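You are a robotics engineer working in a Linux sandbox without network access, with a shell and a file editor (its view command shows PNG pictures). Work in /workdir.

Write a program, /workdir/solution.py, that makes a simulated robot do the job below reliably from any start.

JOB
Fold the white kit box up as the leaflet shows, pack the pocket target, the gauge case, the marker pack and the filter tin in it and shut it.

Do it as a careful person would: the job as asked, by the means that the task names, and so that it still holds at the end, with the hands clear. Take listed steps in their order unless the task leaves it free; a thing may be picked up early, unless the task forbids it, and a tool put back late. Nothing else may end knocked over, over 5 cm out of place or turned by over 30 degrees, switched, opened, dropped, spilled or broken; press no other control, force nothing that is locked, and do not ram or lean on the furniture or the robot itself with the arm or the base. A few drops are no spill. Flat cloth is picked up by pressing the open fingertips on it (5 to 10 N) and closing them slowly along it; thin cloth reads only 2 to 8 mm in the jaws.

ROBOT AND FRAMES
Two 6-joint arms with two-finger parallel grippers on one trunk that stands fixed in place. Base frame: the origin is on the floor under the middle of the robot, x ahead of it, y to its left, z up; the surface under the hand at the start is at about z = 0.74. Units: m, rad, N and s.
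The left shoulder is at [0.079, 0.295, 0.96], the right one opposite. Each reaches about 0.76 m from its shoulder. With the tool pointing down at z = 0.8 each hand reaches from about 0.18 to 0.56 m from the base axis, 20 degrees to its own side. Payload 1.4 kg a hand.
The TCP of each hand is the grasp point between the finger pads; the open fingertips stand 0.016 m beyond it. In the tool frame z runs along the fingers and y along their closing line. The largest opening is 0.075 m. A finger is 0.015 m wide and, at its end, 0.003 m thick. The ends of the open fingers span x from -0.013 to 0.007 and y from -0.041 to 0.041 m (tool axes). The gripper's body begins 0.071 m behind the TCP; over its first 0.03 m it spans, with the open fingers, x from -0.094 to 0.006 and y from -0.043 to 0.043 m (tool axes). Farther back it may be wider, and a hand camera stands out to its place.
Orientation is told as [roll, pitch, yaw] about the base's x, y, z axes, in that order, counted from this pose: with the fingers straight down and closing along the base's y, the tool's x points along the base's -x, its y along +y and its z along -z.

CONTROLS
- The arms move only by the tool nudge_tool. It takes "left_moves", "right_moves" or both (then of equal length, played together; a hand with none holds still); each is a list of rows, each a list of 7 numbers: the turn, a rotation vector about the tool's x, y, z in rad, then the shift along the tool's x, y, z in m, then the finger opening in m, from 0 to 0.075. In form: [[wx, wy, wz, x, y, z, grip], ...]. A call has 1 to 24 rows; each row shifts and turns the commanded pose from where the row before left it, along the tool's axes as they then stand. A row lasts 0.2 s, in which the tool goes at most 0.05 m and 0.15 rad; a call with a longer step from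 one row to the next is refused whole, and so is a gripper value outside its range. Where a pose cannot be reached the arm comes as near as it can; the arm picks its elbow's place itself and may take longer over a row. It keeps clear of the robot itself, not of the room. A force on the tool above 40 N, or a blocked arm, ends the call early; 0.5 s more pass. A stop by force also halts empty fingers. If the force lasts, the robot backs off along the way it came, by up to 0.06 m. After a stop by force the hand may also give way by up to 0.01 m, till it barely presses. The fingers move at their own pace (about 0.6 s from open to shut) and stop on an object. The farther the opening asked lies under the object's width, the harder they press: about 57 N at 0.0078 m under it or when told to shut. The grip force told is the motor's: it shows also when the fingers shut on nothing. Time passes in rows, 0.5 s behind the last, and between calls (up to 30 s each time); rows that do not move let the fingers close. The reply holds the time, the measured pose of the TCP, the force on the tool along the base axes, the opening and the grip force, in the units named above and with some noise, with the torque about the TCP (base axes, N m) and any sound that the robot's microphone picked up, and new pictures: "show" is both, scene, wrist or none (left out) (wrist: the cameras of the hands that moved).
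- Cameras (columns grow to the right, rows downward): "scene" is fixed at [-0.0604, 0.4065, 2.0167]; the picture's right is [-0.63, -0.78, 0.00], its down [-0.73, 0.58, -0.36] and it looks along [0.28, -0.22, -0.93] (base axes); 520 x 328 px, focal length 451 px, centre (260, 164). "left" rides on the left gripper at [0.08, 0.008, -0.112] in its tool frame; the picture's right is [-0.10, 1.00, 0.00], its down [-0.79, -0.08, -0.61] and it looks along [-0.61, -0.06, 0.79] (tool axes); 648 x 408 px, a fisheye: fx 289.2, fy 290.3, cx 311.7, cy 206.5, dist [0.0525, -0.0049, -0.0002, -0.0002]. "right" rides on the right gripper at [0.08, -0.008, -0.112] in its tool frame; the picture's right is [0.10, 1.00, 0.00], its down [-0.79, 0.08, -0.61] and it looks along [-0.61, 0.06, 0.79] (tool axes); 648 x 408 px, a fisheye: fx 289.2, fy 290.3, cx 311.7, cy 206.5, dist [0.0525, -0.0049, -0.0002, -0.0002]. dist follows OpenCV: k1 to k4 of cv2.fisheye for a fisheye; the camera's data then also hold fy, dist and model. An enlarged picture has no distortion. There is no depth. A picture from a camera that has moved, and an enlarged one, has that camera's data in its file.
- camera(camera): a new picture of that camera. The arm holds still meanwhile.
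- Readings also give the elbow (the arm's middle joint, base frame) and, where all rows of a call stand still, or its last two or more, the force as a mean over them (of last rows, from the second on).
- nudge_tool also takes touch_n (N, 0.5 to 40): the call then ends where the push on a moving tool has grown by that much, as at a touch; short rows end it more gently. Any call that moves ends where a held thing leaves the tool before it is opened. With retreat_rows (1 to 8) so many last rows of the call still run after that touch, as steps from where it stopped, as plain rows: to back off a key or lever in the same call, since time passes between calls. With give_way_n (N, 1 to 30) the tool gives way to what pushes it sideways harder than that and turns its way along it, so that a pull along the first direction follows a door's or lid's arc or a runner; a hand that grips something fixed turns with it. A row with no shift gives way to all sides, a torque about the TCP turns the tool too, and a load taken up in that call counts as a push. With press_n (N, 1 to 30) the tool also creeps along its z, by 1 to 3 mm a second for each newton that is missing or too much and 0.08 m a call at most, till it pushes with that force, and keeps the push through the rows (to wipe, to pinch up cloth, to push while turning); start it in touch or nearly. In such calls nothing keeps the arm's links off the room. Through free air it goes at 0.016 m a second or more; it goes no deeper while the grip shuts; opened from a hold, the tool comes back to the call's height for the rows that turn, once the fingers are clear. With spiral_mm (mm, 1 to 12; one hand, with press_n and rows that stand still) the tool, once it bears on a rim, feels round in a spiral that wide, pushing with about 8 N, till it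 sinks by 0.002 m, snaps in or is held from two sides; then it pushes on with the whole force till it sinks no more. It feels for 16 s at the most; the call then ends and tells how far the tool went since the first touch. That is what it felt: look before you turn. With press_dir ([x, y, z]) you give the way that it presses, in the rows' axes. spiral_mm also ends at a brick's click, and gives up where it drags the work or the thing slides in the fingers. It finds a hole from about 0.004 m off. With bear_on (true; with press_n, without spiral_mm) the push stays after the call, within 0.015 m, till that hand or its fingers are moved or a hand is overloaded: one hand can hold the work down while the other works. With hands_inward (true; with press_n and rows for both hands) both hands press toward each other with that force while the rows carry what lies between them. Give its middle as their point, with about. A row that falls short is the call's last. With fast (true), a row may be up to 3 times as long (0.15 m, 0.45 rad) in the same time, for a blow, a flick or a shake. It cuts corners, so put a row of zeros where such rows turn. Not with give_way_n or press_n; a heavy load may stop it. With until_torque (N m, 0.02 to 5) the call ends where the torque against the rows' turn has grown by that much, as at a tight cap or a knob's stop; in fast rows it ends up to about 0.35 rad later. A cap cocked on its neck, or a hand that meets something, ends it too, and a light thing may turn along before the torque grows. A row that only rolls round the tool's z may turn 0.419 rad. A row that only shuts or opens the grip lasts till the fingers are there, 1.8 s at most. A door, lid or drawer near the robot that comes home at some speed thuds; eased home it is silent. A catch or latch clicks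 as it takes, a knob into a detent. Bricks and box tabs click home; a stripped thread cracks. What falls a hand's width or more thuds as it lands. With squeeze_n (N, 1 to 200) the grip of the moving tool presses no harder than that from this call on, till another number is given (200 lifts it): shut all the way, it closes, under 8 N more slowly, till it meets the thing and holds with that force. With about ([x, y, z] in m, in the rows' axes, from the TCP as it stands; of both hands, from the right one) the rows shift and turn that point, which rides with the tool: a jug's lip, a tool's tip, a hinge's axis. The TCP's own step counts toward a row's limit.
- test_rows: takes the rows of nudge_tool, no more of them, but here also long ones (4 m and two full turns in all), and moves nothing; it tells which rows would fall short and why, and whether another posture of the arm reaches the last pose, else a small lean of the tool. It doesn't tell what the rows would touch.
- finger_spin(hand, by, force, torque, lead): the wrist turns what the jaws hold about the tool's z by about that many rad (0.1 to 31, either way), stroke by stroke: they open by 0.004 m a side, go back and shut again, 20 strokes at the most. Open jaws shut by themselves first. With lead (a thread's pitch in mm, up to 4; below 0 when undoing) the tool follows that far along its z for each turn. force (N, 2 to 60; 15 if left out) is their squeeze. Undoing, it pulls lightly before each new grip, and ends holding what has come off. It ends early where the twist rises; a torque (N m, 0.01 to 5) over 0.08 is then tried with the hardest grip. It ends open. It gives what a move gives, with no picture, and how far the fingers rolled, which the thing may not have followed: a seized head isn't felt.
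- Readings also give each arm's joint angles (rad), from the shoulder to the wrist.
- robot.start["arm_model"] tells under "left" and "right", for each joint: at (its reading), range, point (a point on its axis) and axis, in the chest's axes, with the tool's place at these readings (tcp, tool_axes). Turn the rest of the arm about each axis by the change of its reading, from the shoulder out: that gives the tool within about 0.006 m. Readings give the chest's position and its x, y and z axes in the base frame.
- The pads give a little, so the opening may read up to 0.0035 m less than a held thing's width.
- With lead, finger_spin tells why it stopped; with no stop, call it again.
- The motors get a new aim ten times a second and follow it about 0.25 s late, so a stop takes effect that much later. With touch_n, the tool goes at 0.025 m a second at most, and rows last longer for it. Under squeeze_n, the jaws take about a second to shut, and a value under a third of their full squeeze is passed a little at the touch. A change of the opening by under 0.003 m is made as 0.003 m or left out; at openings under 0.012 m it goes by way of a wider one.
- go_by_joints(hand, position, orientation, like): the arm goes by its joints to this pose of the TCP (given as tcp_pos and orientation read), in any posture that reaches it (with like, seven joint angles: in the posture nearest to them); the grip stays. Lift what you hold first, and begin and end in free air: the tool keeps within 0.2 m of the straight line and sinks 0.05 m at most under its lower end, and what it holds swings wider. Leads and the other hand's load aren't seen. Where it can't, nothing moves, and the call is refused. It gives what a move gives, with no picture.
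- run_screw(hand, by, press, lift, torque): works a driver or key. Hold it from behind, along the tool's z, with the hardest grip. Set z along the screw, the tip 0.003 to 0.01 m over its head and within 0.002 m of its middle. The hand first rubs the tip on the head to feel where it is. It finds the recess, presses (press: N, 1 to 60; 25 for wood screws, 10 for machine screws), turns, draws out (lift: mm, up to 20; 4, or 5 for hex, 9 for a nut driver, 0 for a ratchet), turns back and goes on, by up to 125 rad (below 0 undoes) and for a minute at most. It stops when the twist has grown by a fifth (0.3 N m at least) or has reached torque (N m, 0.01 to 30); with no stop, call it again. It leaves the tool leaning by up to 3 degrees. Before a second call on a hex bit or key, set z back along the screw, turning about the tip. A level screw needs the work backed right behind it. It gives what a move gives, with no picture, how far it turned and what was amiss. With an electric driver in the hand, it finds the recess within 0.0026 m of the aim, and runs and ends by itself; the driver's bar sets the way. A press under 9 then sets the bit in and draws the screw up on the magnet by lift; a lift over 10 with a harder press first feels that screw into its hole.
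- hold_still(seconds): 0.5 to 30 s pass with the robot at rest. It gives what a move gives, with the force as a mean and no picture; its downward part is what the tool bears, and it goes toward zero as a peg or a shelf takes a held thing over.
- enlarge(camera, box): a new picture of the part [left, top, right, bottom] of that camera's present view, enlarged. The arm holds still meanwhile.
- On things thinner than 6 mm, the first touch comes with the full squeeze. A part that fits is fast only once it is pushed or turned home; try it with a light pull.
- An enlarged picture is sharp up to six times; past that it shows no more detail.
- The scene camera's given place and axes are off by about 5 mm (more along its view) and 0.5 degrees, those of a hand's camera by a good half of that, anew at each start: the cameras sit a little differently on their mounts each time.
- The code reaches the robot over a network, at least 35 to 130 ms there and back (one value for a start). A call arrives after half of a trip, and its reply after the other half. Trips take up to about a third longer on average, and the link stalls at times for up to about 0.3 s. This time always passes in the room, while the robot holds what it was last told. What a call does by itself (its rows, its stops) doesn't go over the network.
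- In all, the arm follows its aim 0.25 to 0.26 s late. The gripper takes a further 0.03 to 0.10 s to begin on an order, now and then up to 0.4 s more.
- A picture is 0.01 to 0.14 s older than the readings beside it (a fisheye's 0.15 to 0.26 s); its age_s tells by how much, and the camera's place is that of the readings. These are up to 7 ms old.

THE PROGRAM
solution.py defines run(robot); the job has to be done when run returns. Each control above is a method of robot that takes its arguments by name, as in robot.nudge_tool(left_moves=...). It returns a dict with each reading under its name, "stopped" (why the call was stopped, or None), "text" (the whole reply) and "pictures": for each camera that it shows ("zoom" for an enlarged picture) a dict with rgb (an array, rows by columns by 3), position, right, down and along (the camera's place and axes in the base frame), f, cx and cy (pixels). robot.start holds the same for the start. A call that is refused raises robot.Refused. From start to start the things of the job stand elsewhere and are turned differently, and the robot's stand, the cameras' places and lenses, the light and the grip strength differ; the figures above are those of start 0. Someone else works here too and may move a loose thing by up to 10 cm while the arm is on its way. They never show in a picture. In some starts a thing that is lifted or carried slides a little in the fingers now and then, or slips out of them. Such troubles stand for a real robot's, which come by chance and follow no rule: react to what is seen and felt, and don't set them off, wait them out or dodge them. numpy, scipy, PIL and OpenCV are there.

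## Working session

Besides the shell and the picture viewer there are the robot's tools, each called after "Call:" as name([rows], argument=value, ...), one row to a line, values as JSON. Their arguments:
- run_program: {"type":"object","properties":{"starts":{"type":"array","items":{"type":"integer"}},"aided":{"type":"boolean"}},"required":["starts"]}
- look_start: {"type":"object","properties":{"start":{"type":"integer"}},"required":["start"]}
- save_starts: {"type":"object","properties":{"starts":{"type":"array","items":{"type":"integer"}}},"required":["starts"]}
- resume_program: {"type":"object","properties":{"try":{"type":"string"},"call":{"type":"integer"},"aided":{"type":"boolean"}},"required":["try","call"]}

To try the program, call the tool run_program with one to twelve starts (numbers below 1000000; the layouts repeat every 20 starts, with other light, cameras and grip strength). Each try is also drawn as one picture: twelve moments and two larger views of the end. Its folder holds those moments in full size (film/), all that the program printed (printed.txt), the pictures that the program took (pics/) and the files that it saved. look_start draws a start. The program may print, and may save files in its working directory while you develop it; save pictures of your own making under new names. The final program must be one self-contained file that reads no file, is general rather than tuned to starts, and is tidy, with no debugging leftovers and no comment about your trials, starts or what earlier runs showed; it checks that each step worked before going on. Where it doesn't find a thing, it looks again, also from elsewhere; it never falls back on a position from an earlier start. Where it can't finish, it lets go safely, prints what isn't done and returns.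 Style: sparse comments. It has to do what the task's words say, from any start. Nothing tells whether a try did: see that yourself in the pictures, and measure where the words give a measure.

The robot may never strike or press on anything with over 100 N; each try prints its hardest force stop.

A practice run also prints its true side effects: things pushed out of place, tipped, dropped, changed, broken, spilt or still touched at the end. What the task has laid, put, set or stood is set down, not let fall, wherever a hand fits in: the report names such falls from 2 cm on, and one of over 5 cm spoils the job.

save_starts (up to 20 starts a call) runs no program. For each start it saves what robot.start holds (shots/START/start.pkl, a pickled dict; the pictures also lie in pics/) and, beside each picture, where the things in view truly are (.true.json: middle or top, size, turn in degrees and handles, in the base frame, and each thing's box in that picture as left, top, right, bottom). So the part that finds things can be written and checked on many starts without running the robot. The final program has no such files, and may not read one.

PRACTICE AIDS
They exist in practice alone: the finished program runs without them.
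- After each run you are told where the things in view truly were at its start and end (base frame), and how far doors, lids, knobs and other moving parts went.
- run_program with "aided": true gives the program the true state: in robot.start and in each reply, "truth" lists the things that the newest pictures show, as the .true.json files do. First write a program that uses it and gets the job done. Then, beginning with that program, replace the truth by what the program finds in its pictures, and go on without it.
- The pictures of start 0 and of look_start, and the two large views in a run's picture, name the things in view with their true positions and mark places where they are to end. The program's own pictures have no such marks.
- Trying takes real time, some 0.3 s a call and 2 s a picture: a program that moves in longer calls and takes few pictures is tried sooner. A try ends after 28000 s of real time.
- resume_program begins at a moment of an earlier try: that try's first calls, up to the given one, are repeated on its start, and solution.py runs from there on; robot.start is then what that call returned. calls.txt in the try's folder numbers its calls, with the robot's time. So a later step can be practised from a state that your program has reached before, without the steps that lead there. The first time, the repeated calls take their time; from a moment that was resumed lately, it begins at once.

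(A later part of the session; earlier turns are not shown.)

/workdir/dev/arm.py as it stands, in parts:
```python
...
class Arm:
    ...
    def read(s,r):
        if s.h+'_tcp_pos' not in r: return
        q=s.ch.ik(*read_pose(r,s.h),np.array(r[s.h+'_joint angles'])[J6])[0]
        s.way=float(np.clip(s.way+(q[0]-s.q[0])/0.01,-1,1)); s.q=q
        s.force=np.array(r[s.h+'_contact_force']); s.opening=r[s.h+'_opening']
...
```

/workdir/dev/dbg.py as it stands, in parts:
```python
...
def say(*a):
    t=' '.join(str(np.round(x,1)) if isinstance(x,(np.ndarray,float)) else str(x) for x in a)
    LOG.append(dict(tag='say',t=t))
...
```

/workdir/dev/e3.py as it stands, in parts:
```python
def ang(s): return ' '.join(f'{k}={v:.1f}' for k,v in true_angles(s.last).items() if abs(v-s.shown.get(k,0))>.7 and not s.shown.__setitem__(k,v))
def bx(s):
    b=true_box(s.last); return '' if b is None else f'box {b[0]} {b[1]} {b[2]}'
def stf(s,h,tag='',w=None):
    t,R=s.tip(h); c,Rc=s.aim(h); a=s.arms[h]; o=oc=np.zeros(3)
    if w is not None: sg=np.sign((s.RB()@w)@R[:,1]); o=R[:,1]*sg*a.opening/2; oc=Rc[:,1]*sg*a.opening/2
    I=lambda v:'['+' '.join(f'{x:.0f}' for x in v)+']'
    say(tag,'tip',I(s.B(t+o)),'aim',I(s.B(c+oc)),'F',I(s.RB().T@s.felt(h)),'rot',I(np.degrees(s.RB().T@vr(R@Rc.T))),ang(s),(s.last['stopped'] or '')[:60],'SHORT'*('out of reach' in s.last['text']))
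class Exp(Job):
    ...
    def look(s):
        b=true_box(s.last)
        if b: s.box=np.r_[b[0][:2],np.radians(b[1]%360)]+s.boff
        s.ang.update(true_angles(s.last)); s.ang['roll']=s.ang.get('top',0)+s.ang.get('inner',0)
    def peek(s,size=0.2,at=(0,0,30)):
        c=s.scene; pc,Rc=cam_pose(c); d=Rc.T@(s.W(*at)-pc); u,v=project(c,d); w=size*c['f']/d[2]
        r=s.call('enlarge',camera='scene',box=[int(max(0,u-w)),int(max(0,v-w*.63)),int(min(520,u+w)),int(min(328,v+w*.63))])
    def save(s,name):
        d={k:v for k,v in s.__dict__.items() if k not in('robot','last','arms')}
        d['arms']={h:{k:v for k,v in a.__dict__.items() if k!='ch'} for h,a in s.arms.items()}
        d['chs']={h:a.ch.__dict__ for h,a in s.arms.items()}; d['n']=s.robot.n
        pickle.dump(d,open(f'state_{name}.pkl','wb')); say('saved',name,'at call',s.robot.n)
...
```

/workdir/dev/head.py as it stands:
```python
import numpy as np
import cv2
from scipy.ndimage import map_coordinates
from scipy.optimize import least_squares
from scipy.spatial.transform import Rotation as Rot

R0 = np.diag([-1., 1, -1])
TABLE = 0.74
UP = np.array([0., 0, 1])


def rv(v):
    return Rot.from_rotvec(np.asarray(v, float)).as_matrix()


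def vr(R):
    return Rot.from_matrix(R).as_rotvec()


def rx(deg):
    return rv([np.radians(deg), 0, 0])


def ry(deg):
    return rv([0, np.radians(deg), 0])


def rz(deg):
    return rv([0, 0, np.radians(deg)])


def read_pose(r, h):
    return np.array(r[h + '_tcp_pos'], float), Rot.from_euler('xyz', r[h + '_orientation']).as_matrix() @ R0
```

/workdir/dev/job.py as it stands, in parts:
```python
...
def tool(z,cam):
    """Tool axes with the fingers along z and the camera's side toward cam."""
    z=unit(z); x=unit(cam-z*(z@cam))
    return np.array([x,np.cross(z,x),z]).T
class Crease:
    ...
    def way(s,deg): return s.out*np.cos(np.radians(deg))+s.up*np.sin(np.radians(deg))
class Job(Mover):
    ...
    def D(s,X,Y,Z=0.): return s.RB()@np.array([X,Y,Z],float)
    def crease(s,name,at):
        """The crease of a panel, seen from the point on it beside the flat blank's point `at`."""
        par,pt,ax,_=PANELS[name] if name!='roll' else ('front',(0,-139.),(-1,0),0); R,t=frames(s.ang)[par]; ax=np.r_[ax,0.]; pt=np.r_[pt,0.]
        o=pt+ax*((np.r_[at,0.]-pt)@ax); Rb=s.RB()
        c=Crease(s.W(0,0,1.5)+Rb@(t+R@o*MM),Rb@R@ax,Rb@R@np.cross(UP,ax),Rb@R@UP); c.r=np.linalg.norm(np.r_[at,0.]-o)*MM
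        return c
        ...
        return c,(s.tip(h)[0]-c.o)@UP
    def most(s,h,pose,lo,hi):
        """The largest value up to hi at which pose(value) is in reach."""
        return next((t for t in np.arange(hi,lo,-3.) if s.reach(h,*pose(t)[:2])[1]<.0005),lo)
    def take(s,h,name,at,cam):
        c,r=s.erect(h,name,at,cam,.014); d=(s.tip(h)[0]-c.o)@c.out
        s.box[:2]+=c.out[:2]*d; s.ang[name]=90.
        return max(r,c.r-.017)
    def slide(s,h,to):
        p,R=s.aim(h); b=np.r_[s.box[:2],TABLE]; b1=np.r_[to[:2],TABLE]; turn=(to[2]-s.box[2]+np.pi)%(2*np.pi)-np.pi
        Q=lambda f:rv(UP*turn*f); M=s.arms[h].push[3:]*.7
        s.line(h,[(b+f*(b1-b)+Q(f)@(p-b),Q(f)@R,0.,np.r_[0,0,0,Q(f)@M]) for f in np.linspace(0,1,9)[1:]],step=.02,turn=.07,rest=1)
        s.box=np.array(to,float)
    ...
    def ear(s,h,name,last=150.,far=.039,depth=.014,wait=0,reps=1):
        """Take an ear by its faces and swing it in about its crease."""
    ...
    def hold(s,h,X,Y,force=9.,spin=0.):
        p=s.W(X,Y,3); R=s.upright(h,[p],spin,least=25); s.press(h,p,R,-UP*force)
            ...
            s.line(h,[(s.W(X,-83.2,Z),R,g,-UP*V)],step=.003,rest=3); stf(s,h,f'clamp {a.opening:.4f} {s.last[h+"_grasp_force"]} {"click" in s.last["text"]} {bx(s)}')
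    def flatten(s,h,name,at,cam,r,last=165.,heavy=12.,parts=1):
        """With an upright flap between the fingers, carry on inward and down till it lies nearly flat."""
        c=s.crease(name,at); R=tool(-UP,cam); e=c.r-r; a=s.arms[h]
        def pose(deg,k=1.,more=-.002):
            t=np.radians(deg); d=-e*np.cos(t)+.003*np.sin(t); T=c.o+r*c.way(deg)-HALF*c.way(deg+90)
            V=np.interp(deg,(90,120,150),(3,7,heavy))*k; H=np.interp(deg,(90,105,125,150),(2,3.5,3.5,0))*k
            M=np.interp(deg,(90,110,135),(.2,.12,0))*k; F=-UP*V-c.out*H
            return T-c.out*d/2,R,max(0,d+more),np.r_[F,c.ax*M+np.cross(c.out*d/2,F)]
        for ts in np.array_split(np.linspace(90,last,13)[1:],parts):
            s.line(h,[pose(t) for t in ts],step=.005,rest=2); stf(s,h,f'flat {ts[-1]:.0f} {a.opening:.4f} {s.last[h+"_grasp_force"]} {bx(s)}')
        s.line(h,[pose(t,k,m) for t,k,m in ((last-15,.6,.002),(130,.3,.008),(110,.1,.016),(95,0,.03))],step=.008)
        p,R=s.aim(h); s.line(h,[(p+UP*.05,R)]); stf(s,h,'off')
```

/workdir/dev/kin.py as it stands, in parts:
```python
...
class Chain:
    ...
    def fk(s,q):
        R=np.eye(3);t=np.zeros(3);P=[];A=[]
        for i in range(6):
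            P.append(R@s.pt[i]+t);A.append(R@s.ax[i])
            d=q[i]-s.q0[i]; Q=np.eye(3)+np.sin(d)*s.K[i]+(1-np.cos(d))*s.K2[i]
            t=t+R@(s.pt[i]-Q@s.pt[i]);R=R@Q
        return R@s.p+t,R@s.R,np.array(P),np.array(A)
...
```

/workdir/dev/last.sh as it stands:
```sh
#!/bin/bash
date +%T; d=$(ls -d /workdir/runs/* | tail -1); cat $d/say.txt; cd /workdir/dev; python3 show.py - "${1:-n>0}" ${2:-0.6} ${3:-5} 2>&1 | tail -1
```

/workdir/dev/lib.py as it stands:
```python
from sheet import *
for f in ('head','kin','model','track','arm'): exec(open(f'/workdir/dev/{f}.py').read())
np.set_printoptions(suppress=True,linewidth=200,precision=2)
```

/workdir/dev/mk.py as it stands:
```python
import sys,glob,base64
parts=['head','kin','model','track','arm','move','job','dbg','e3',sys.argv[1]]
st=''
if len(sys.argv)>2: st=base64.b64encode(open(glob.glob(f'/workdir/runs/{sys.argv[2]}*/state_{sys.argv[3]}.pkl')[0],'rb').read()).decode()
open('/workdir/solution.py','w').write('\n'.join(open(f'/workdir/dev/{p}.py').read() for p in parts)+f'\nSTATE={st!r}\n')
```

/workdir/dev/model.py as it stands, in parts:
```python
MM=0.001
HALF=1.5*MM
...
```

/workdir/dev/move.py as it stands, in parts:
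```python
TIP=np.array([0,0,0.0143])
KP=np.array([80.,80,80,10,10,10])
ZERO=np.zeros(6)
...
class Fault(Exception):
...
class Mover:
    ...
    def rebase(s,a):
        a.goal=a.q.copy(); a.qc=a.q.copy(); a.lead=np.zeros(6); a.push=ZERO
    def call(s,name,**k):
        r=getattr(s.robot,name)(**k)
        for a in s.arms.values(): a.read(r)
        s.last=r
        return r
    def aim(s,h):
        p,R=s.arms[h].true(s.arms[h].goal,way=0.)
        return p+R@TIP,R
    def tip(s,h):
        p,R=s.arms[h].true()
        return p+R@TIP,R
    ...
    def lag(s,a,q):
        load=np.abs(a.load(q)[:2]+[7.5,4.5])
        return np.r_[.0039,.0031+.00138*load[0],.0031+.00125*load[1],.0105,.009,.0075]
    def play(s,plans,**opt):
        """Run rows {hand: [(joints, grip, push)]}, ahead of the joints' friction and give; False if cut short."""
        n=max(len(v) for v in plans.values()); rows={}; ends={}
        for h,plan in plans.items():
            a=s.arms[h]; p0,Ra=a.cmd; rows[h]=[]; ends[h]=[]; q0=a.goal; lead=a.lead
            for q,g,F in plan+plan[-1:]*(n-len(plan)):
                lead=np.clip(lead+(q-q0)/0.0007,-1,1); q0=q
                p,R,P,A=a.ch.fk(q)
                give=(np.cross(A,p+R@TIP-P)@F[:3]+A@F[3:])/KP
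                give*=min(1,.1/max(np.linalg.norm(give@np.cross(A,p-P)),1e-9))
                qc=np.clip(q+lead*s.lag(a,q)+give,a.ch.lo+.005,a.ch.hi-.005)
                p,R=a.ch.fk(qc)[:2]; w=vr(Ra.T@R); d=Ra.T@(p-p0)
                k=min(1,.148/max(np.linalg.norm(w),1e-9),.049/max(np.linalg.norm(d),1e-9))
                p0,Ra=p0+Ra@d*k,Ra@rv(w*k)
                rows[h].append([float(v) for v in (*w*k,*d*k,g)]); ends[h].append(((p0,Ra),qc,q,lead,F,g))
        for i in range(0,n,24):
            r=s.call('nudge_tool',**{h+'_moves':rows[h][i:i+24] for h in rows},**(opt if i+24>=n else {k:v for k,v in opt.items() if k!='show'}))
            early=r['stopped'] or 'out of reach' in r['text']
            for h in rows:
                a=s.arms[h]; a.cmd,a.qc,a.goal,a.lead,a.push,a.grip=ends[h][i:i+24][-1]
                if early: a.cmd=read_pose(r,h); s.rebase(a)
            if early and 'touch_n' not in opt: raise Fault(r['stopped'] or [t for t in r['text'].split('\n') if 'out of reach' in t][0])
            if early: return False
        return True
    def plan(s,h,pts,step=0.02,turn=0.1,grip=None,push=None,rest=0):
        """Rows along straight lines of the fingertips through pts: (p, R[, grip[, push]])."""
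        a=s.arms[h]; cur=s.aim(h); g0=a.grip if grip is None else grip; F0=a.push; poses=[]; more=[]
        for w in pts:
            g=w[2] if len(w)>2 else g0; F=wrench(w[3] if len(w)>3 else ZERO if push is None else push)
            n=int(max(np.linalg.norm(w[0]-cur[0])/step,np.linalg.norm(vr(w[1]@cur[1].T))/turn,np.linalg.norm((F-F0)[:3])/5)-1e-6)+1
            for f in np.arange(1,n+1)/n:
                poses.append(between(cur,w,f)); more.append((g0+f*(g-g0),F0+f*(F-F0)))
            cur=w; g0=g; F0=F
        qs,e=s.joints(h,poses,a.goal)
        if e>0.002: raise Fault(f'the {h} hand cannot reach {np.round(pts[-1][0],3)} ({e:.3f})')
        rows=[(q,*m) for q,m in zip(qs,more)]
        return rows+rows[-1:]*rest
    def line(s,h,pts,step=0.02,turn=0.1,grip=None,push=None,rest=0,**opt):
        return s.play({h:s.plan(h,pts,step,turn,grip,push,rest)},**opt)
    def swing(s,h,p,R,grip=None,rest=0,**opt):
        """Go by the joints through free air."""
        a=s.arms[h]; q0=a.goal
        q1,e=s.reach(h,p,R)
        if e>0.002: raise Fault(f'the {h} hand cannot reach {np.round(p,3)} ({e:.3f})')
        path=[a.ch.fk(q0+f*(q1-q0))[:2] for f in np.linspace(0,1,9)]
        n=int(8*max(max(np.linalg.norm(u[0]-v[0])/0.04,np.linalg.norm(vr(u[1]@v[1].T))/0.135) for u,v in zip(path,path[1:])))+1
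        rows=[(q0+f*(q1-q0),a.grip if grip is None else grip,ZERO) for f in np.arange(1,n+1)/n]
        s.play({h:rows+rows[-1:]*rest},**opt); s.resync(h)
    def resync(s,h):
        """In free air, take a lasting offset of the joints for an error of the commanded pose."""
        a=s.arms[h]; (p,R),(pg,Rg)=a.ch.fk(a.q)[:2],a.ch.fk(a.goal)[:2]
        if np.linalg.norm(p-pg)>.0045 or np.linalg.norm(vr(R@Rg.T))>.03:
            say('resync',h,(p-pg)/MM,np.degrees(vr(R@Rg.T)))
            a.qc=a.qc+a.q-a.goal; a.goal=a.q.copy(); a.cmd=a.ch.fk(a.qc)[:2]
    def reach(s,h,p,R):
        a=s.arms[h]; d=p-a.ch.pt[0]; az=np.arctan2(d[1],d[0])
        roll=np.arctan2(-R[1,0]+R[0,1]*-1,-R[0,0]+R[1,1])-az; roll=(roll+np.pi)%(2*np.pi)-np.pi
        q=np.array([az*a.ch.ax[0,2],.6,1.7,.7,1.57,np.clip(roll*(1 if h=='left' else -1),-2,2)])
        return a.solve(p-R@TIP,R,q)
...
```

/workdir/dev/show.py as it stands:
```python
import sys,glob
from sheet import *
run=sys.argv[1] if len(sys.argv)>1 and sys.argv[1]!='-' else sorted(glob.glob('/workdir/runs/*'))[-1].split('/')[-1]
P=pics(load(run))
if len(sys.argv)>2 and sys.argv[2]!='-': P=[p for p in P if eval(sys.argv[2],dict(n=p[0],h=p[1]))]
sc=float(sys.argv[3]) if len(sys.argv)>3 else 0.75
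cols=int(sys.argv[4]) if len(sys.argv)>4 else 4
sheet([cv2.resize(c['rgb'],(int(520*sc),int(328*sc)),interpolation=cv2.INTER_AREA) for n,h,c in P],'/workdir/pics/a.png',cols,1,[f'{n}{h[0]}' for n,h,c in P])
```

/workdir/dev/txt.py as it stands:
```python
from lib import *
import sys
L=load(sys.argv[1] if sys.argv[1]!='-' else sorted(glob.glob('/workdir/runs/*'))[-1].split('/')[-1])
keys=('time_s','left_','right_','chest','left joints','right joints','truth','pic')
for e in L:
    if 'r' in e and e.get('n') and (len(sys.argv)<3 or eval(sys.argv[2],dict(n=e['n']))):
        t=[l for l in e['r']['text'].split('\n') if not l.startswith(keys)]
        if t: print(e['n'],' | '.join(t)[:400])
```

```bash
cd /workdir/dev && ./last.sh "n>0" 0.8 3 ; ./py txt.py -
```

```text
02:43:27
{'sideL': 24.7, 'fearL': -0.1, 'bearL': 0.0, 'front': -1.0, 'back': 0.2, 'top': -1.3, 'inner': 6.7, 'sideR': 17.1, 'fearR': 0.1, 'bearR': 0.2, 'wingR': 0.2, 'flap': 0.0, 'roll': 5.4}
at tip [110 -20 8] aim [113 -20 7] F [-0 1 -4] rot [0 0 0]   
in 0.0481 tip [113 -22 3] aim [113 -20 4] F [0 0 -7] rot [-0 -0 0] front=0.2  
up 0.0000 tip [111 -24 30] aim [91 -20 37] F [-0 -0 -2] rot [-1 -4 0] sideR=18.7  
flat 102 0.0042 0.0 box [0.405, 0.159, 0.741] 174.0 0 tip [69 -22 30] aim [83 -20 32] F [-1 0 -3] rot [-0 3 1]   
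flat 115 0.0083 0.0 box [0.405, 0.159, 0.741] 174.0 0 tip [60 -23 26] aim [75 -20 30] F [-1 0 -3] rot [-1 3 1]   
flat 128 0.0104 0.1 box [0.405, 0.159, 0.741] 174.0 0 tip [50 -25 21] aim [68 -20 27] F [-0 -0 -1] rot [-1 4 1]   
flat 140 0.0135 0.0 box [0.405, 0.159, 0.741] 174.0 0 tip [59 -28 11] aim [62 -20 22] F [0 -0 -1] rot [-2 1 0]   
flat 152 0.0135 0.1 box [0.405, 0.159, 0.741] 174.0 0 tip [67 -30 4] aim [57 -20 17] F [0 -0 -3] rot [-3 -1 -0]   
flat 165 0.0133 0.1 box [0.405, 0.159, 0.741] 174.0 0 tip [66 -30 3] aim [54 -20 11] F [-1 1 -7] rot [-3 -2 -0]   
off tip [89 -22 83] aim [88 -20 82] F [-0 1 -2] rot [-0 -0 0]   
at tip [-117 -10 10] aim [-116 -10 10] F [-0 -0 -1] rot [0 -0 0]   
in 0.0377 tip [-114 -9 5] aim [-116 -10 7] F [-0 -0 -7] rot [0 -1 0] sideL=29.5  
up 0.0023 tip [-95 -9 30] aim [-92 -10 35] F [-1 -0 -4] rot [0 0 0] sideL=89.5  
flat 102 0.0049 2.6 box [0.378, 0.162, 0.741] 174.0 0 tip [-66 -12 22] aim [-83 -10 32] F [1 -0 -3] rot [0 -4 1] sideL=80.2  
flat 115 0.0073 2.5 box [0.357, 0.164, 0.741] 174.0 0 tip [-46 -12 14] aim [-75 -10 30] F [1 -0 -2] rot [0 -6 1] sideL=74.6  
flat 128 0.0088 1.4 box [0.343, 0.165, 0.742] 174.0 0 tip [-31 -13 4] aim [-68 -10 27] F [1 -0 -2] rot [0 -8 1] sideL=72.4  
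flat 140 0.0122 1.3 box [0.342, 0.165, 0.741] 175.0 0 tip [-31 -12 3] aim [-62 -10 22] F [0 -0 -10] rot [1 -7 1] sideL=69.6  
flat 152 0.0156 1.9 box [0.342, 0.165, 0.741] 175.0 0 tip [-33 -11 2] aim [-57 -10 17] F [-0 -0 -16] rot [1 -6 1] sideL=67.1  
flat 165 0.0156 2.0 box [0.342, 0.165, 0.741] 175.0 0 tip [-32 -12 1] aim [-54 -10 11] F [-0 -0 -18] rot [1 -5 1]   
off tip [-87 -7 83] aim [-88 -10 82] F [-0 -0 -0] rot [1 -0 -0] sideL=43.4  
saved sides at call 93
95 3.73 times; it has an f, cx and cy of its own
```

```bash
cd /workdir/dev && python3 - <<'EOF'
t=open('job.py').read()
i=t.index("    def flatten(")
t=t[:i]+'''    def flatten(s,h,name,at,cam,last=168.,heavy=12.,parts=1,grip=.0):
        """Set the fingertips on a standing flap's edge and draw it over till it lies nearly flat."""
        c=s.crease(name,at); R=tool(-UP,cam); a=s.arms[h]; first=s.ang[name]
        def pose(deg,k=1.,dz=0.):
            t=np.radians(deg); E=c.o+c.r*c.way(deg)+UP*(HALF*abs(np.cos(t))+dz)+c.out*.002*np.clip((deg-90)/60,0,1)
            V=np.interp(deg,(120,150),(7,heavy))*k; M=min(.3,.005*(deg-first))*k
            H=np.clip((M+V*c.r*np.cos(t))/(c.r*np.sin(t)),0,.8*V)
            return E,R,grip,-UP*V-c.out*H
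        s.swing(h,*pose(first,0,.04)[:2],grip=grip)
        s.line(h,[pose(first,0,.004)],rest=1); stf(s,h,'at')
        s.line(h,[pose(first,.3),pose(first)],rest=1); stf(s,h,'on')
        for ts in np.array_split(np.linspace(first,last,13)[1:],parts):
            s.line(h,[pose(t) for t in ts],step=.005,rest=2); stf(s,h,f'flat {ts[-1]:.0f} {bx(s)}')
        s.line(h,[pose(t,k) for t,k in ((last-15,.6),(130,.4),(110,.2),(95,0))],step=.008)
        p,R=s.aim(h); s.line(h,[(p+UP*.04,R)]); stf(s,h,'off')
'''
open('job.py','w').write(t)
EOF
cat > y9.py <<'EOF'
def main(s):
    h='left'; s.swing(h,np.r_[.25,.55,.95],R0); s.call('camera',camera='scene'); s.look(); say(s.ang)
    for g,cam,V in ((('sideL',(-139,-10)),s.D(1,0),18),(('sideR',(139,-20)),s.D(1,0),12)):
        s.flatten(h,*g,cam,heavy=V,parts=6); s.look()
    s.save('sides')
    s.swing('left',np.r_[.25,.55,.95],R0); s.peek()
EOF
python3 mk.py y9 040 sides
```

```text
(no output)
```

Call:
resume_program(try="040_start13", call=85, aided=true)

```text
start 13: the program ran to its end; ended at 213 s after 26 calls; force stops 0; side effects: none; picture: runs/053_start13/film.png
truly, at the start (base frame, m): white kit box middle [0.402, 0.173, 0.741], turned 176.0 degrees; pocket target middle [0.343, -0.234, 0.752], turned -90.0 degrees; white kit box inside top [0.402, 0.171, 0.743], turned 176.0 degrees; gauge case middle [0.343, -0.31, 0.754], turned -90.0 degrees; marker pack middle [0.447, -0.234, 0.753], turned -90.0 degrees; filter tin middle [0.447, -0.31, 0.753], turned -90.0 degrees; kit goods tray middle [0.395, -0.272, 0.746], turned -90.0 degrees; white kit box lid flap middle [0.377, -0.144, 0.741], turned to 0.0 degrees (shut 90.0, open 0.0); white kit box right back ear middle [0.278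, 0.072, 0.741], turned to 0.0 degrees (shut 90.0, open 0.0); white kit box right lid wing middle [0.28, -0.038, 0.741], turned to 0.0 degrees (shut 90.0, open 0.0); white kit box right side middle [0.287, 0.182, 0.741], turned to 0.0 degrees (shut 90.0, open 0.0); white kit box back wall middle [0.393, 0.062, 0.741], turned to -0.0 degrees (shut 90.0, open 0.0); white kit box lid middle [0.385, -0.043, 0.741], turned to 0.0 degrees (shut 90.0, open 0.0); white kit box left lid wing middle [0.49, -0.054, 0.741], turned to 0.0 degrees (shut 90.0, open 0.0); white kit box right front ear middle [0.296, 0.294, 0.741], turned to -0.0 degrees (shut 90.0, open 0.0); white kit box left back ear middle [0.509, 0.054, 0.741], turned to 0.0 degrees (shut 90.0, open 0.0)
truly, at the end (base frame, m): white kit box middle [0.408, 0.158, 0.741], turned 172.0 degrees; pocket target middle [0.343, -0.234, 0.752], turned -90.0 degrees; white kit box inside top [0.408, 0.156, 0.743], turned 172.0 degrees; gauge case middle [0.343, -0.31, 0.754], turned -90.0 degrees; marker pack middle [0.447, -0.234, 0.753], turned -90.0 degrees; filter tin middle [0.447, -0.31, 0.753], turned -90.0 degrees; kit goods tray middle [0.395, -0.272, 0.746], turned -90.0 degrees; white kit box lid flap middle [0.366, -0.157, 0.742], turned to 0.0 degrees (shut 90.0, open 0.0); white kit box lid middle [0.379, -0.056, 0.742], turned to -0.0 degrees (shut 90.0, open 0.0); white kit box right lid wing middle [0.274, -0.046, 0.742], turned to 0.2 degrees (shut 90.0, open 0.0); white kit box right front ear middle [0.318, 0.283, 0.761], turned to 0.0 degrees (shut 90.0, open 0.0); white kit box left lid wing middle [0.483, -0.074, 0.742], turned to 0.1 degrees (shut 90.0, open 0.0); white kit box inner wall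 middle [0.43, 0.321, 0.745], turned to 7.2 degrees (shut 90.0, open 0.0); white kit box wall top middle [0.426, 0.295, 0.742], turned to -0.8 degrees (shut 90.0, open 0.0); white kit box front wall middle [0.423, 0.268, 0.742], turned to 0.4 degrees (shut 90.0, open 0.0); white kit box right back ear middle [0.289, 0.063, 0.761], turned to 0.2 degrees (shut 90.0, open 0.0)
truly, parts that move: white kit box lid flap turns from 90 (shut) to 0 (open) degrees: 0 at the start, 0 to 0 on the way, 0 at the end; white kit box right back ear turns from 90 (shut) to 0 (open) degrees: 0 at the start, 0 to 0.2 on the way, 0.2 at the end; white kit box right lid wing turns from 90 (shut) to 0 (open) degrees: 0 at the start, 0 to 0.2 on the way, 0.2 at the end; white kit box right side turns from 90 (shut) to 0 (open) degrees: 0 at the start, 0 to 61.3 on the way, 54.2 at the end; white kit box back wall turns from 90 (shut) to 0 (open) degrees: -0 at the start, -0.1 to 0.1 on the way, 0 at the end; white kit box lid turns from 90 (shut) to 0 (open) degrees: 0 at the start, 0 to 0.1 on the way, -0 at the end; white kit box left lid wing turns from 90 (shut) to 0 (open) degrees: 0 at the start, 0 to 0.1 on the way, 0.1 at the end; white kit box right front ear turns from 90 (shut) to 0 (open) degrees: -0 at the start, -0 to -0 on the way, 0 at the end
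```

```bash
cd /workdir/dev && ./last.sh "n>0" 0.8 3 ; ./py txt.py -
```

```text
02:45:29
{'sideL': 74.2, 'fearL': -0.9, 'bearL': -1.3, 'front': 0.6, 'back': -0.1, 'top': -0.8, 'inner': 7.2, 'sideR': 61.3, 'fearR': 0.0, 'bearR': 0.2, 'wingR': 0.2, 'flap': 0.0, 'lid': 0.1, 'wingL': 0.1, 'roll': 6.4}
resync left [-5.4  0.4  1.1] [-0.2  1.  -0.1]
at tip [-110 -10 51] aim [-104 -10 52] F [1 0 -5] rot [-0 1 0]   
on tip [-120 -10 44] aim [-104 -10 48] F [4 0 -14] rot [-1 3 0] sideL=58.1  
flat 90 box [0.407, 0.158, 0.741] 172.0 0 tip [-115 -10 47] aim [-92 -10 49] F [4 0 -13] rot [-0 4 0] sideL=62.1  
flat 105 box [0.407, 0.158, 0.741] 172.0 0 tip [-95 -10 51] aim [-79 -10 48] F [3 0 -10] rot [-1 3 0] sideL=88.2  
flat 121 box [0.407, 0.158, 0.741] 172.0 0 tip [-62 -11 38] aim [-68 -10 43] F [1 -0 -8] rot [-1 -2 -0] sideL=134.9  
flat 137 box [0.407, 0.158, 0.741] 172.0 0 tip [-59 -11 34] aim [-58 -10 35] F [0 -0 -14] rot [-0 -0 -0] sideL=139.8 fearL=-6.6 bearL=-6.7  
flat 152 box [0.407, 0.158, 0.741] 172.0 0 tip [-56 -10 30] aim [-51 -10 25] F [0 0 -22] rot [-0 1 -0] sideL=144.7 fearL=-17.0 bearL=-17.2  
flat 168 box [0.407, 0.158, 0.741] 172.0 0 tip [-53 -10 25] aim [-47 -10 13] F [-0 0 -27] rot [-0 1 -0] sideL=149.4 fearL=-28.2 bearL=-28.4  
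off tip [-92 -11 86] aim [-88 -10 89] F [1 0 -3] rot [-1 1 -0] sideL=85.5 fearL=-11.2 bearL=-11.4  
resync left [ 7.6 -2.  -2.9] [-0.  -1.2 -0.1]
at tip [115 -21 47] aim [114 -20 48] F [-0 0 2] rot [-0 -0 0]   
on tip [118 -22 41] aim [114 -20 44] F [-4 -0 -5] rot [-0 -0 1] sideR=54.1  
flat 79 box [0.408, 0.158, 0.741] 172.0 0 tip [82 -19 41] aim [101 -20 48] F [-1 -0 -0] rot [0 4 0]   
flat 97 box [0.408, 0.158, 0.741] 172.0 0 tip [66 -18 40] aim [86 -20 49] F [-0 -1 2] rot [0 5 0]   
flat 115 box [0.408, 0.158, 0.741] 172.0 0 tip [52 -20 35] aim [73 -20 45] F [-0 -0 2] rot [0 5 0]   
flat 132 box [0.408, 0.158, 0.741] 172.0 0 tip [60 -23 21] aim [61 -20 38] F [0 0 4] rot [-1 1 0]   
flat 150 box [0.408, 0.158, 0.741] 172.0 0 tip [60 -24 6] aim [52 -20 26] F [-0 -0 4] rot [-1 -1 0]   
flat 168 box [0.408, 0.158, 0.741] 172.0 0 tip [58 -24 3] aim [47 -20 13] F [-1 0 -2] rot [-1 -1 0]   
off tip [90 -23 88] aim [88 -20 89] F [-0 0 1] rot [-1 -0 0]   
saved sides at call 109
87 taken
111 3.80 times; it has an f, cx and cy of its own
```

```bash
cd /workdir/dev && python3 - <<'EOF'
t=open('job.py').read()
i=t.index("    def flatten(")
t=t[:i]+'''    def flatten(s,h,name,at,cam,r,turn=122.,last=152.,heavy=20.,parts=1):
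        """Turn the pinched flap over by the wrist, then roll onto the outer fingertip and press it down."""
        c=s.crease(name,at); a=s.arms[h]; e=c.r-r
        def pose(deg,hand,F=ZERO[:3],M=0.,more=-.01):
            t=np.radians(deg-hand); d=e*np.sin(t)+.003*np.cos(t); y=-c.way(hand+90)*d/2
            return c.o+r*c.way(deg)-HALF*c.way(deg+90)-y,tool(-c.way(hand),cam),max(0,d+more),np.r_[F,c.ax*M+np.cross(y,F)]
        turn=s.most(h,lambda t:pose(t+5,t+5),100,turn)
        push=lambda deg,N:c.way(deg+90)*N-c.way(deg)*N*np.interp(deg,(115,150),(.6,.4))
        s.line(h,[pose(t,t,push(t,8*f),.3*(1-f)) for f in np.linspace(0,1,5)[1:] for t in [90+f*(turn-90)]],step=.006,rest=1); stf(s,h,f'turned {r:.4f} {turn} {bx(s)}')
        way=lambda f:pose(turn+(last-turn)*min(1,f*1.4),turn+(90-turn)*f**1.5,push(turn+(last-turn)*min(1,f*1.4),9+(heavy-9)*f*f),0,-.003+.004*f)
        for fs in np.array_split(np.linspace(0,1,9)[1:],parts):
            s.line(h,[way(f) for f in fs],step=.005,rest=2); stf(s,h,f'flat {fs[-1]:.2f} {a.opening:.4f} {s.last[h+"_grasp_force"]} {bx(s)}')
        s.line(h,[pose(t,90,push(t,N),0,m) for t,N,m in ((last-10,8,.004),(120,3,.012),(95,0,.03))],step=.008)
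        p,R=s.aim(h); s.line(h,[(p+UP*.04,R)]); stf(s,h,'off')
    def erect(s,h,name,at,cam,depth=.016,tilt=25.):
        """Close the fingers over a half-raised flap, rising with its edge till it stands between them."""
        c=s.crease(name,at); a=s.arms[h]; first=min(80,s.ang[name])
        def pose(deg,hand,more=0.,V=5.,dz=0.):
            t=np.radians(hand-deg); z=-c.way(hand); y=c.way(hand-90); E=c.o+c.r*c.way(deg)-HALF*c.way(deg+90)
            e=min(depth/max(np.cos(t),.7)*np.cos(t) if 0 else depth,(c.r*np.sin(np.radians(first))-.002)/np.sin(np.radians(hand)),(c.r-.004)*np.cos(np.radians(top-first)))
            d=e*np.tan(t)+.003/np.cos(t); V*=np.clip((hand-deg+(deg-first)-25)/30,.1,1)
            return E+z*(e-dz)-y*d/2,tool(z,cam),float(np.clip(d+more,0,.075)),np.r_[z*V,c.ax*.3*min(1,(deg-first)/max(20,first))]
        top=90+s.most(h,lambda t:pose.__call__(first,90-t,dz=.05) if 0 else (c.o+c.way(first)*c.r+c.way(85-t)*.05,tool(-c.way(85-t),cam)),0,min(tilt,max(0,50-first)))*-1
        s.swing(h,*pose(first,top,dz=.06)[:2],grip=pose(first,top,.03)[2])
        s.line(h,[pose(first,top,.03,0,.003)],rest=1,squeeze_n=200); stf(s,h,f'at {top}')
        s.line(h,[pose(first,top,.03,2),pose(first,top,.01,5),pose(first,top,-.002,7)],rest=1); stf(s,h,f'in {a.opening:.4f}')
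        s.line(h,[pose(t,top,-.004) for t in np.linspace(first,top,9)[1:]]+[pose(t,t,-.004,3) for t in np.linspace(top,90,4)[1:]],rest=2); stf(s,h,f'up {a.opening:.4f}')
        return c,(s.tip(h)[0]-c.o)@UP
'''
open('job.py','w').write(t)
t=open('move.py').read()
t=t.replace("s.play({h:rows+rows[-1:]*rest},**opt); s.resync(h)","s.play({h:rows+rows[-1:]*rest},**opt)")
open('move.py','w').write(t)
EOF
cat > y9.py <<'EOF'
def main(s):
    s.look(); h='left'; say(s.ang)
    for g,cam,V in ((('sideR',(139,-20)),s.D(0,1),20),(('sideL',(-139,-10)),s.D(0,-1),24)):
        r=s.take(h,*g,cam); s.look()
        if g[0]=='sideL': s.slide(h,(.385,.32,np.pi)); s.look()
        s.flatten(h,*g,cam,r,heavy=V,parts=4); s.look()
    s.save('sides')
    s.hold('right',0,316)
    for name in ('fearL','fearR','bearR','bearL'):
        s.ear('left',name,last=158); s.look()
    s.save('ears')
    s.swing('left',np.r_[.25,.55,.95],R0); s.peek()
EOF
python3 mk.py y9 038 lev
```

```text
(no output)
```

Call:
resume_program(try="038_start13", call=69, aided=true)

```text
start 13: the program ran to its end; ended at 142 s after 3 calls; force stops 1, the hardest at 40 N; side effects: none; picture: runs/054_start13/film.png
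truly, at the start (base frame, m): white kit box middle [0.402, 0.173, 0.741], turned 176.0 degrees; pocket target middle [0.343, -0.234, 0.752], turned -90.0 degrees; white kit box inside top [0.402, 0.171, 0.743], turned 176.0 degrees; gauge case middle [0.343, -0.31, 0.754], turned -90.0 degrees; marker pack middle [0.447, -0.234, 0.753], turned -90.0 degrees; filter tin middle [0.447, -0.31, 0.753], turned -90.0 degrees; kit goods tray middle [0.395, -0.272, 0.746], turned -90.0 degrees; white kit box lid flap middle [0.377, -0.144, 0.741], turned to 0.0 degrees (shut 90.0, open 0.0); white kit box right back ear middle [0.278, 0.072, 0.741], turned to 0.0 degrees (shut 90.0, open 0.0); white kit box right lid wing middle [0.28, -0.038, 0.741], turned to 0.0 degrees (shut 90.0, open 0.0); white kit box right side middle [0.287, 0.182, 0.741], turned to 0.0 degrees (shut 90.0, open 0.0); white kit box back wall middle [0.393, 0.062, 0.741], turned to -0.0 degrees (shut 90.0, open 0.0); white kit box lid middle [0.385, -0.043, 0.741], turned to 0.0 degrees (shut 90.0, open 0.0); white kit box left lid wing middle [0.49, -0.054, 0.741], turned to 0.0 degrees (shut 90.0, open 0.0); white kit box right front ear middle [0.296, 0.294, 0.741], turned to -0.0 degrees (shut 90.0, open 0.0); white kit box left back ear middle [0.509, 0.054, 0.741], turned to 0.0 degrees (shut 90.0, open 0.0)
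truly, at the end (base frame, m): white kit box middle [0.403, 0.16, 0.742], turned 174.0 degrees; pocket target middle [0.343, -0.234, 0.752], turned -90.0 degrees; white kit box inside top [0.403, 0.158, 0.743], turned 174.0 degrees; gauge case middle [0.343, -0.31, 0.754], turned -90.0 degrees; marker pack middle [0.447, -0.234, 0.753], turned -90.0 degrees; filter tin middle [0.447, -0.31, 0.753], turned -90.0 degrees; white kit box right side middle [0.289, 0.172, 0.749], turned to 17.7 degrees (shut 90.0, open 0.0); white kit box right front ear middle [0.301, 0.284, 0.749], turned to 0.1 degrees (shut 90.0, open 0.0); white kit box right back ear middle [0.278, 0.062, 0.749], turned to 0.2 degrees (shut 90.0, open 0.0); white kit box front wall middle [0.414, 0.27, 0.742], turned to 0.0 degrees (shut 90.0, open 0.0); white kit box wall top middle [0.417, 0.297, 0.742], turned to -1.3 degrees (shut 90.0, open 0.0); white kit box back wall middle [0.392, 0.05, 0.742], turned to 0.0 degrees (shut 90.0, open 0.0); white kit box inner wall middle [0.42, 0.324, 0.744], turned to 6.7 degrees (shut 90.0, open 0.0); kit goods tray middle [0.395, -0.272, 0.746], turned -90.0 degrees; white kit box right lid wing middle [0.275, -0.047, 0.742], turned to 0.2 degrees (shut 90.0, open 0.0); white kit box left side middle [0.516, 0.148, 0.752], turned to 24.7 degrees (shut 90.0, open 0.0)
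truly, parts that move: white kit box lid flap turns from 90 (shut) to 0 (open) degrees: 0 at the start, 0 to 0 on the way, 0 at the end; white kit box right back ear turns from 90 (shut) to 0 (open) degrees: 0 at the start, 0 to 0.2 on the way, 0.2 at the end; white kit box right lid wing turns from 90 (shut) to 0 (open) degrees: 0 at the start, 0 to 0.2 on the way, 0.2 at the end; white kit box right side turns from 90 (shut) to 0 (open) degrees: 0 at the start, 0 to 17.7 on the way, 17.7 at the end; white kit box back wall turns from 90 (shut) to 0 (open) degrees: -0 at the start, -0 to 0.2 on the way, 0 at the end; white kit box lid turns from 90 (shut) to 0 (open) degrees: 0 at the start, 0 to 0 on the way, 0 at the end; white kit box left lid wing turns from 90 (shut) to 0 (open) degrees: 0 at the start, 0 to 0 on the way, 0 at the end; white kit box right front ear turns from 90 (shut) to 0 (open) degrees: -0 at the start, -0 to 0.1 on the way, 0.1 at the end
```

```bash
cd /workdir/dev && ./last.sh "n>0" 0.8 3 ; ./py txt.py -
```

```text
02:47:17
{'sideL': 24.7, 'fearL': -0.1, 'bearL': 0.0, 'front': -1.0, 'back': 0.2, 'top': -1.3, 'inner': 6.7, 'sideR': 17.1, 'fearR': 0.1, 'bearR': 0.2, 'wingR': 0.2, 'flap': 0.0, 'roll': 5.4}
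at 68.0 tip [127 -20 10] aim [124 -20 9] F [-4 3 -10] rot [0 -0 -0]   
^^^^^^^^^^^^^^^^^^^^^^^
  File "solution.py", line 325, in play
    if early and 'touch_n' not in opt: raise Fault(r['stopped'] or [t for t in r['text'].split('\n') if 'out of reach' in t][0])
                                       ^^^^^^^^^^^^^^^^^^^^^^^^^^^^^^^^^^^^^^^^^^^^^^^^^^^^^^^^^^^^^^^^^^^^^^^^^^^^^^^^^^^^^^^^^
<run_path>.Fault: stopped in row 3 (left hand): the force on the tool passed its limit at 40 N (the readings are from after the stop); the commanded pose is now the measured one

ValueError: max() iterable argument is empty
72 stops so far: 1, the hardest at 40 N | stopped in row 3 (left hand): the force on the tool passed its limit at 40 N (the readings are from after the stop); the commanded pose is now the measured one
```

```bash
cd /workdir/dev && python3 - <<'EOF'
t=open('job.py').read()
i=t.rindex("    def erect(")
t=t[:i]
i=t.index("    def erect("); j=t.index("    def most(")
t=t[:i]+'''    def erect(s,h,name,at,cam,depth=.016,tilt=25.):
        """Close the fingers over a half-raised flap, rising with its edge till it stands between them."""
        c=s.crease(name,at); a=s.arms[h]; first=min(80,s.ang[name])
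        edge=lambda deg:c.o+c.r*c.way(deg)-HALF*c.way(deg+90)
        top=90-s.most(h,lambda t:(edge(first)+c.way(85-t)*.05,tool(-c.way(85-t),cam)),0,min(tilt,max(0,55-first)))
        e0=min(depth,((edge(first)-c.o)@UP-.0035*np.cos(np.radians(top)))/np.sin(np.radians(top)))
        def pose(deg,hand,more=0.,V=3.,off=0.,dz=0.):
            t=np.radians(hand-deg); z=-c.way(hand); y=c.way(hand-90); f=min(1,(deg-first)/30)
            e=e0+f*(depth-e0); d=e*np.tan(t)+.003/np.cos(t); g=float(np.clip(d+more,0,.075))
            return edge(deg)+z*(e-dz)+c.out*off-y*max(g,d)/2,tool(z,cam),g,np.r_[-UP*V,c.ax*.3*min(1,(deg-first)/max(20,first))]
        w=pose(first,top,.02,0,.008,.06); s.swing(h,*w[:2],grip=w[2])
        s.line(h,[pose(first,top,.02,0,.008,.002)],rest=1,squeeze_n=200); stf(s,h,f'at {top}')
        s.line(h,[pose(first,top,.01,2,.003),pose(first,top,-.003,3),pose(first+3,top,-.006,3)],rest=3); stf(s,h,f'in {a.opening:.4f} {s.last[h+"_grasp_force"]}')
        s.line(h,[pose(t,top,-.007) for t in np.linspace(first+3,top,9)[1:]]+[pose(t,t,-.004) for t in np.linspace(top,90,4)[1:]],rest=2); stf(s,h,f'up {a.opening:.4f}')
        return c,(s.tip(h)[0]-c.o)@UP
'''+t[j:]
open('job.py','w').write(t)
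EOF
python3 mk.py y9 038 lev
```

```text
(no output)
```

Call:
resume_program(try="038_start13", call=69, aided=true)

```text
start 13: the program ran to its end; ended at 167 s after 14 calls; force stops 0; side effects: kit box left side is still touched; picture: runs/055_start13/film.png
truly, at the start (base frame, m): white kit box middle [0.402, 0.173, 0.741], turned 176.0 degrees; pocket target middle [0.343, -0.234, 0.752], turned -90.0 degrees; white kit box inside top [0.402, 0.171, 0.743], turned 176.0 degrees; gauge case middle [0.343, -0.31, 0.754], turned -90.0 degrees; marker pack middle [0.447, -0.234, 0.753], turned -90.0 degrees; filter tin middle [0.447, -0.31, 0.753], turned -90.0 degrees; kit goods tray middle [0.395, -0.272, 0.746], turned -90.0 degrees; white kit box lid flap middle [0.377, -0.144, 0.741], turned to 0.0 degrees (shut 90.0, open 0.0); white kit box right back ear middle [0.278, 0.072, 0.741], turned to 0.0 degrees (shut 90.0, open 0.0); white kit box right lid wing middle [0.28, -0.038, 0.741], turned to 0.0 degrees (shut 90.0, open 0.0); white kit box right side middle [0.287, 0.182, 0.741], turned to 0.0 degrees (shut 90.0, open 0.0); white kit box back wall middle [0.393, 0.062, 0.741], turned to -0.0 degrees (shut 90.0, open 0.0); white kit box lid middle [0.385, -0.043, 0.741], turned to 0.0 degrees (shut 90.0, open 0.0); white kit box left lid wing middle [0.49, -0.054, 0.741], turned to 0.0 degrees (shut 90.0, open 0.0); white kit box right front ear middle [0.296, 0.294, 0.741], turned to -0.0 degrees (shut 90.0, open 0.0); white kit box left back ear middle [0.509, 0.054, 0.741], turned to 0.0 degrees (shut 90.0, open 0.0)
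truly, at the end (base frame, m): white kit box middle [0.415, 0.154, 0.741], turned 172.0 degrees; pocket target middle [0.343, -0.234, 0.752], turned -90.0 degrees; white kit box inside top [0.415, 0.153, 0.743], turned 172.0 degrees; gauge case middle [0.343, -0.31, 0.754], turned -90.0 degrees; marker pack middle [0.447, -0.234, 0.753], turned -90.0 degrees; filter tin middle [0.447, -0.31, 0.753], turned -90.0 degrees; white kit box left side middle [0.524, 0.139, 0.757], turned to 38.7 degrees (shut 90.0, open 0.0); white kit box left front ear middle [0.54, 0.25, 0.756], turned to -0.1 degrees (shut 90.0, open 0.0); white kit box left back ear middle [0.509, 0.03, 0.756], turned to 0.0 degrees (shut 90.0, open 0.0); white kit box front wall middle [0.431, 0.264, 0.742], turned to 0.3 degrees (shut 90.0, open 0.0); white kit box back wall middle [0.4, 0.045, 0.741], turned to 0.0 degrees (shut 90.0, open 0.0); white kit box wall top middle [0.435, 0.291, 0.742], turned to -1.2 degrees (shut 90.0, open 0.0); white kit box inner wall middle [0.438, 0.318, 0.744], turned to 6.9 degrees (shut 90.0, open 0.0); kit box leaflet middle [0.674, -0.004, 0.873], turned -100.0 degrees; white kit box right side middle [0.32, 0.168, 0.765], turned to 78.8 degrees (shut 90.0, open 0.0); white kit box left lid wing middle [0.489, -0.078, 0.742], turned to 0.1 degrees (shut 90.0, open 0.0)
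truly, parts that move: white kit box lid flap turns from 90 (shut) to 0 (open) degrees: 0 at the start, 0 to 0 on the way, 0 at the end; white kit box right back ear turns from 90 (shut) to 0 (open) degrees: 0 at the start, -7.7 to 0.2 on the way, -1.2 at the end; white kit box right lid wing turns from 90 (shut) to 0 (open) degrees: 0 at the start, 0 to 0.2 on the way, 0.2 at the end; white kit box right side turns from 90 (shut) to 0 (open) degrees: 0 at the start, 0 to 139.6 on the way, 78.8 at the end; white kit box back wall turns from 90 (shut) to 0 (open) degrees: -0 at the start, -0 to 0.2 on the way, 0 at the end; white kit box lid turns from 90 (shut) to 0 (open) degrees: 0 at the start, 0 to 0 on the way, 0 at the end; white kit box left lid wing turns from 90 (shut) to 0 (open) degrees: 0 at the start, 0 to 0.1 on the way, 0.1 at the end; white kit box right front ear turns from 90 (shut) to 0 (open) degrees: -0 at the start, -7.6 to 0.1 on the way, -1.2 at the end
```

```bash
cd /workdir/dev && ./last.sh "n>0" 0.8 3 ; ./py txt.py -
```

```text
02:49:32
{'sideL': 24.7, 'fearL': -0.1, 'bearL': 0.0, 'front': -1.0, 'back': 0.2, 'top': -1.3, 'inner': 6.7, 'sideR': 17.1, 'fearR': 0.1, 'bearR': 0.2, 'wingR': 0.2, 'flap': 0.0, 'roll': 5.4}
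at 68.0 tip [124 -21 12] aim [123 -20 12] F [-2 1 -4] rot [-0 -0 0]   
in 0.0138 13.3 tip [127 -21 8] aim [124 -20 8] F [-3 2 -8] rot [-0 -1 0] sideR=16.2 front=0.2  
up 0.0021 tip [91 -21 41] aim [91 -20 35] F [0 2 -8] rot [-0 0 0] sideR=87.8  
turned 0.0396 122.0 box [0.41, 0.157, 0.741] 173.0 0 tip [64 -21 34] aim [71 -20 35] F [-3 1 -9] rot [-0 2 -1] sideR=121.4  
flat 0.25 0.0049 16.9 box [0.41, 0.157, 0.741] 173.0 0 tip [55 -22 27] aim [64 -20 31] F [-3 1 -9] rot [-1 2 -0] sideR=135.1 fearR=-1.0 bearR=-1.0  
flat 0.50 0.0062 41.2 box [0.411, 0.157, 0.741] 173.0 0 tip [54 -21 25] aim [58 -20 25] F [-3 0 -11] rot [-1 1 -0] sideR=137.5 fearR=-5.0 bearR=-5.1  
flat 0.75 0.0109 26.8 box [0.411, 0.157, 0.741] 173.0 0 tip [56 -23 21] aim [53 -20 21] F [-2 0 -17] rot [-1 -0 -0] sideR=139.6 fearR=-7.6 bearR=-7.7  
flat 1.00 0.0109 26.2 box [0.411, 0.157, 0.741] 173.0 0 tip [61 -23 26] aim [53 -20 21] F [-4 1 -26] rot [-0 -2 -0] sideR=130.3 fearR=-1.2 bearR=-1.2  
off tip [90 -21 79] aim [88 -20 81] F [0 -0 2] rot [-0 -0 0] sideR=79.1  
at 90 tip [-113 -10 8] aim [-114 -10 8] F [-0 -0 1] rot [0 -0 0]   
est)},**opt)
           ~~~~~~^^^^^^^^^^^^^^^^^^^^^^^^^^^^^^^^^^^^^^^^^^^^^^^^^^
  File "solution.py", line 325, in play
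    if early and 'touch_n' not in opt: raise Fault(r['stopped'] or [t for t in r['text'].split('\n') if 'out of reach' in t][0])
                                       ^^^^^^^^^^^^^^^^^^^^^^^^^^^^^^^^^^^^^^^^^^^^^^^^^^^^^^^^^^^^^^^^^^^^^^^^^^^^^^^^^^^^^^^^^
<run_path>.Fault: stopped in row 6 (left hand): the held thing left the tool; the commanded pose is now the measured one

ValueError: max() iterable argument is empty
83 stopped in row 6 (left hand): the held thing left the tool; the commanded pose is now the measured one
```

```bash
cd /workdir/dev && python3 - <<'EOF'
t=open('move.py').read()
i=t.index("    def play("); j=t.index("    def plan(")
t=t[:i]+'''    def command(s,a,plan):
        """The commands that put the joints on a plan, ahead of their friction and give."""
        out=[]; q0=a.goal; lead=a.lead
        for q,g,F in plan:
            lead=np.clip(lead+(q-q0)/0.0007,-1,1); q0=q
            p,R,P,A=a.ch.fk(q)
            give=(np.cross(A,p+R@TIP-P)@F[:3]+A@F[3:])/KP
            give*=min(1,.1/max(np.linalg.norm(give@np.cross(A,p-P)),1e-9))
            out.append((np.clip(q+lead*s.lag(a,q)+give,a.ch.lo+.005,a.ch.hi-.005),q,lead,F,g))
        return out
    def play(s,plans,loose=False,**opt):
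        """Run rows {hand: [(joints, grip, push)]}; with loose, go on where the fingers lose their hold."""
        n=max(len(v) for v in plans.values()); i=0
        cmds={h:s.command(s.arms[h],v+v[-1:]*(n-len(v))) for h,v in plans.items()}
        while i<n:
            rows={h:[] for h in cmds}; ends={}
            for h in cmds:
                a=s.arms[h]; p0,Ra=a.cmd
                for qc,*_,g in cmds[h][i:i+24]:
                    p,R=a.ch.fk(qc)[:2]; w=vr(Ra.T@R); d=Ra.T@(p-p0)
                    k=min(1,.148/max(np.linalg.norm(w),1e-9),.049/max(np.linalg.norm(d),1e-9))
                    p0,Ra=p0+Ra@d*k,Ra@rv(w*k); rows[h].append([float(v) for v in (*w*k,*d*k,g)])
                ends[h]=p0,Ra
            r=s.call('nudge_tool',**{h+'_moves':rows[h] for h in rows},**(opt if i+24>=n else {k:v for k,v in opt.items() if k!='show'}))
            why=r['stopped'] or next((t for t in r['text'].split('\\n') if 'out of reach' in t),None)
            for h in rows:
                a=s.arms[h]; a.cmd=ends[h]; a.qc,a.goal,a.lead,a.push,a.grip=cmds[h][i:i+24][-1]
                if why: a.cmd=read_pose(r,h); s.rebase(a); a.lost=True
            if not why: i+=24
            elif loose and 'left the tool' in why: i+=max(1,int(re.search(r'row (\\d+)',why)[1])-1); say('   loose',i,n)
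            else: raise Fault(why)
'''+t[j:]
i=t.index("    def resync("); j=t.index("    def reach(")
t=t[:i]+'''    def resync(s,h):
        """After a stop, give the arm a known commanded pose again."""
        a=s.arms[h]; p,R=a.cmd; before=a.q
        s.call('go_by_joints',hand=h,position=p.tolist(),orientation=Rot.from_matrix(R@R0).as_euler('xyz').tolist()); a.lost=False
        say('resync',h,(a.ch.fk(a.q)[0]-a.ch.fk(before)[0])/MM,(a.ch.fk(a.q)[0]-a.ch.fk(a.goal)[0])/MM)
'''+t[j:]
t=t.replace("        a=s.arms[h]; q0=a.goal\n","        a=s.arms[h]; q0=a.goal\n        if getattr(a,'lost',False): s.resync(h)\n")
open('move.py','w').write(t)
t=open('head.py').read(); open('head.py','w').write('import re\n'+t)
t=open('job.py').read()
t=t.replace("pose(first+3,top,-.006,3)],rest=3)","pose(first+3,top,-.006,3)],rest=3,loose=True)").replace("np.linspace(top,90,4)[1:]],rest=2)","np.linspace(top,90,4)[1:]],rest=2,loose=True)")
t=t.replace("turn+(90-turn)*f**1.5,","turn+(100-turn)*f**1.5,").replace("0,-.003+.004*f)","0,-.003+.012*f)")
t=t.replace("""        s.line(h,[pose(t,90,push(t,N),0,m)""","""        s.call('hold_still',seconds=8); stf(s,h,'held')
        s.line(h,[pose(t,95,push(t,N),0,m)""").replace("((last-10,8,.004),(120,3,.012),(95,0,.03))","((last-10,8,.01),(120,3,.02),(95,0,.03))")
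open('job.py','w').write(t)
EOF
python3 mk.py y9 038 lev
```

```text
(no output)
```

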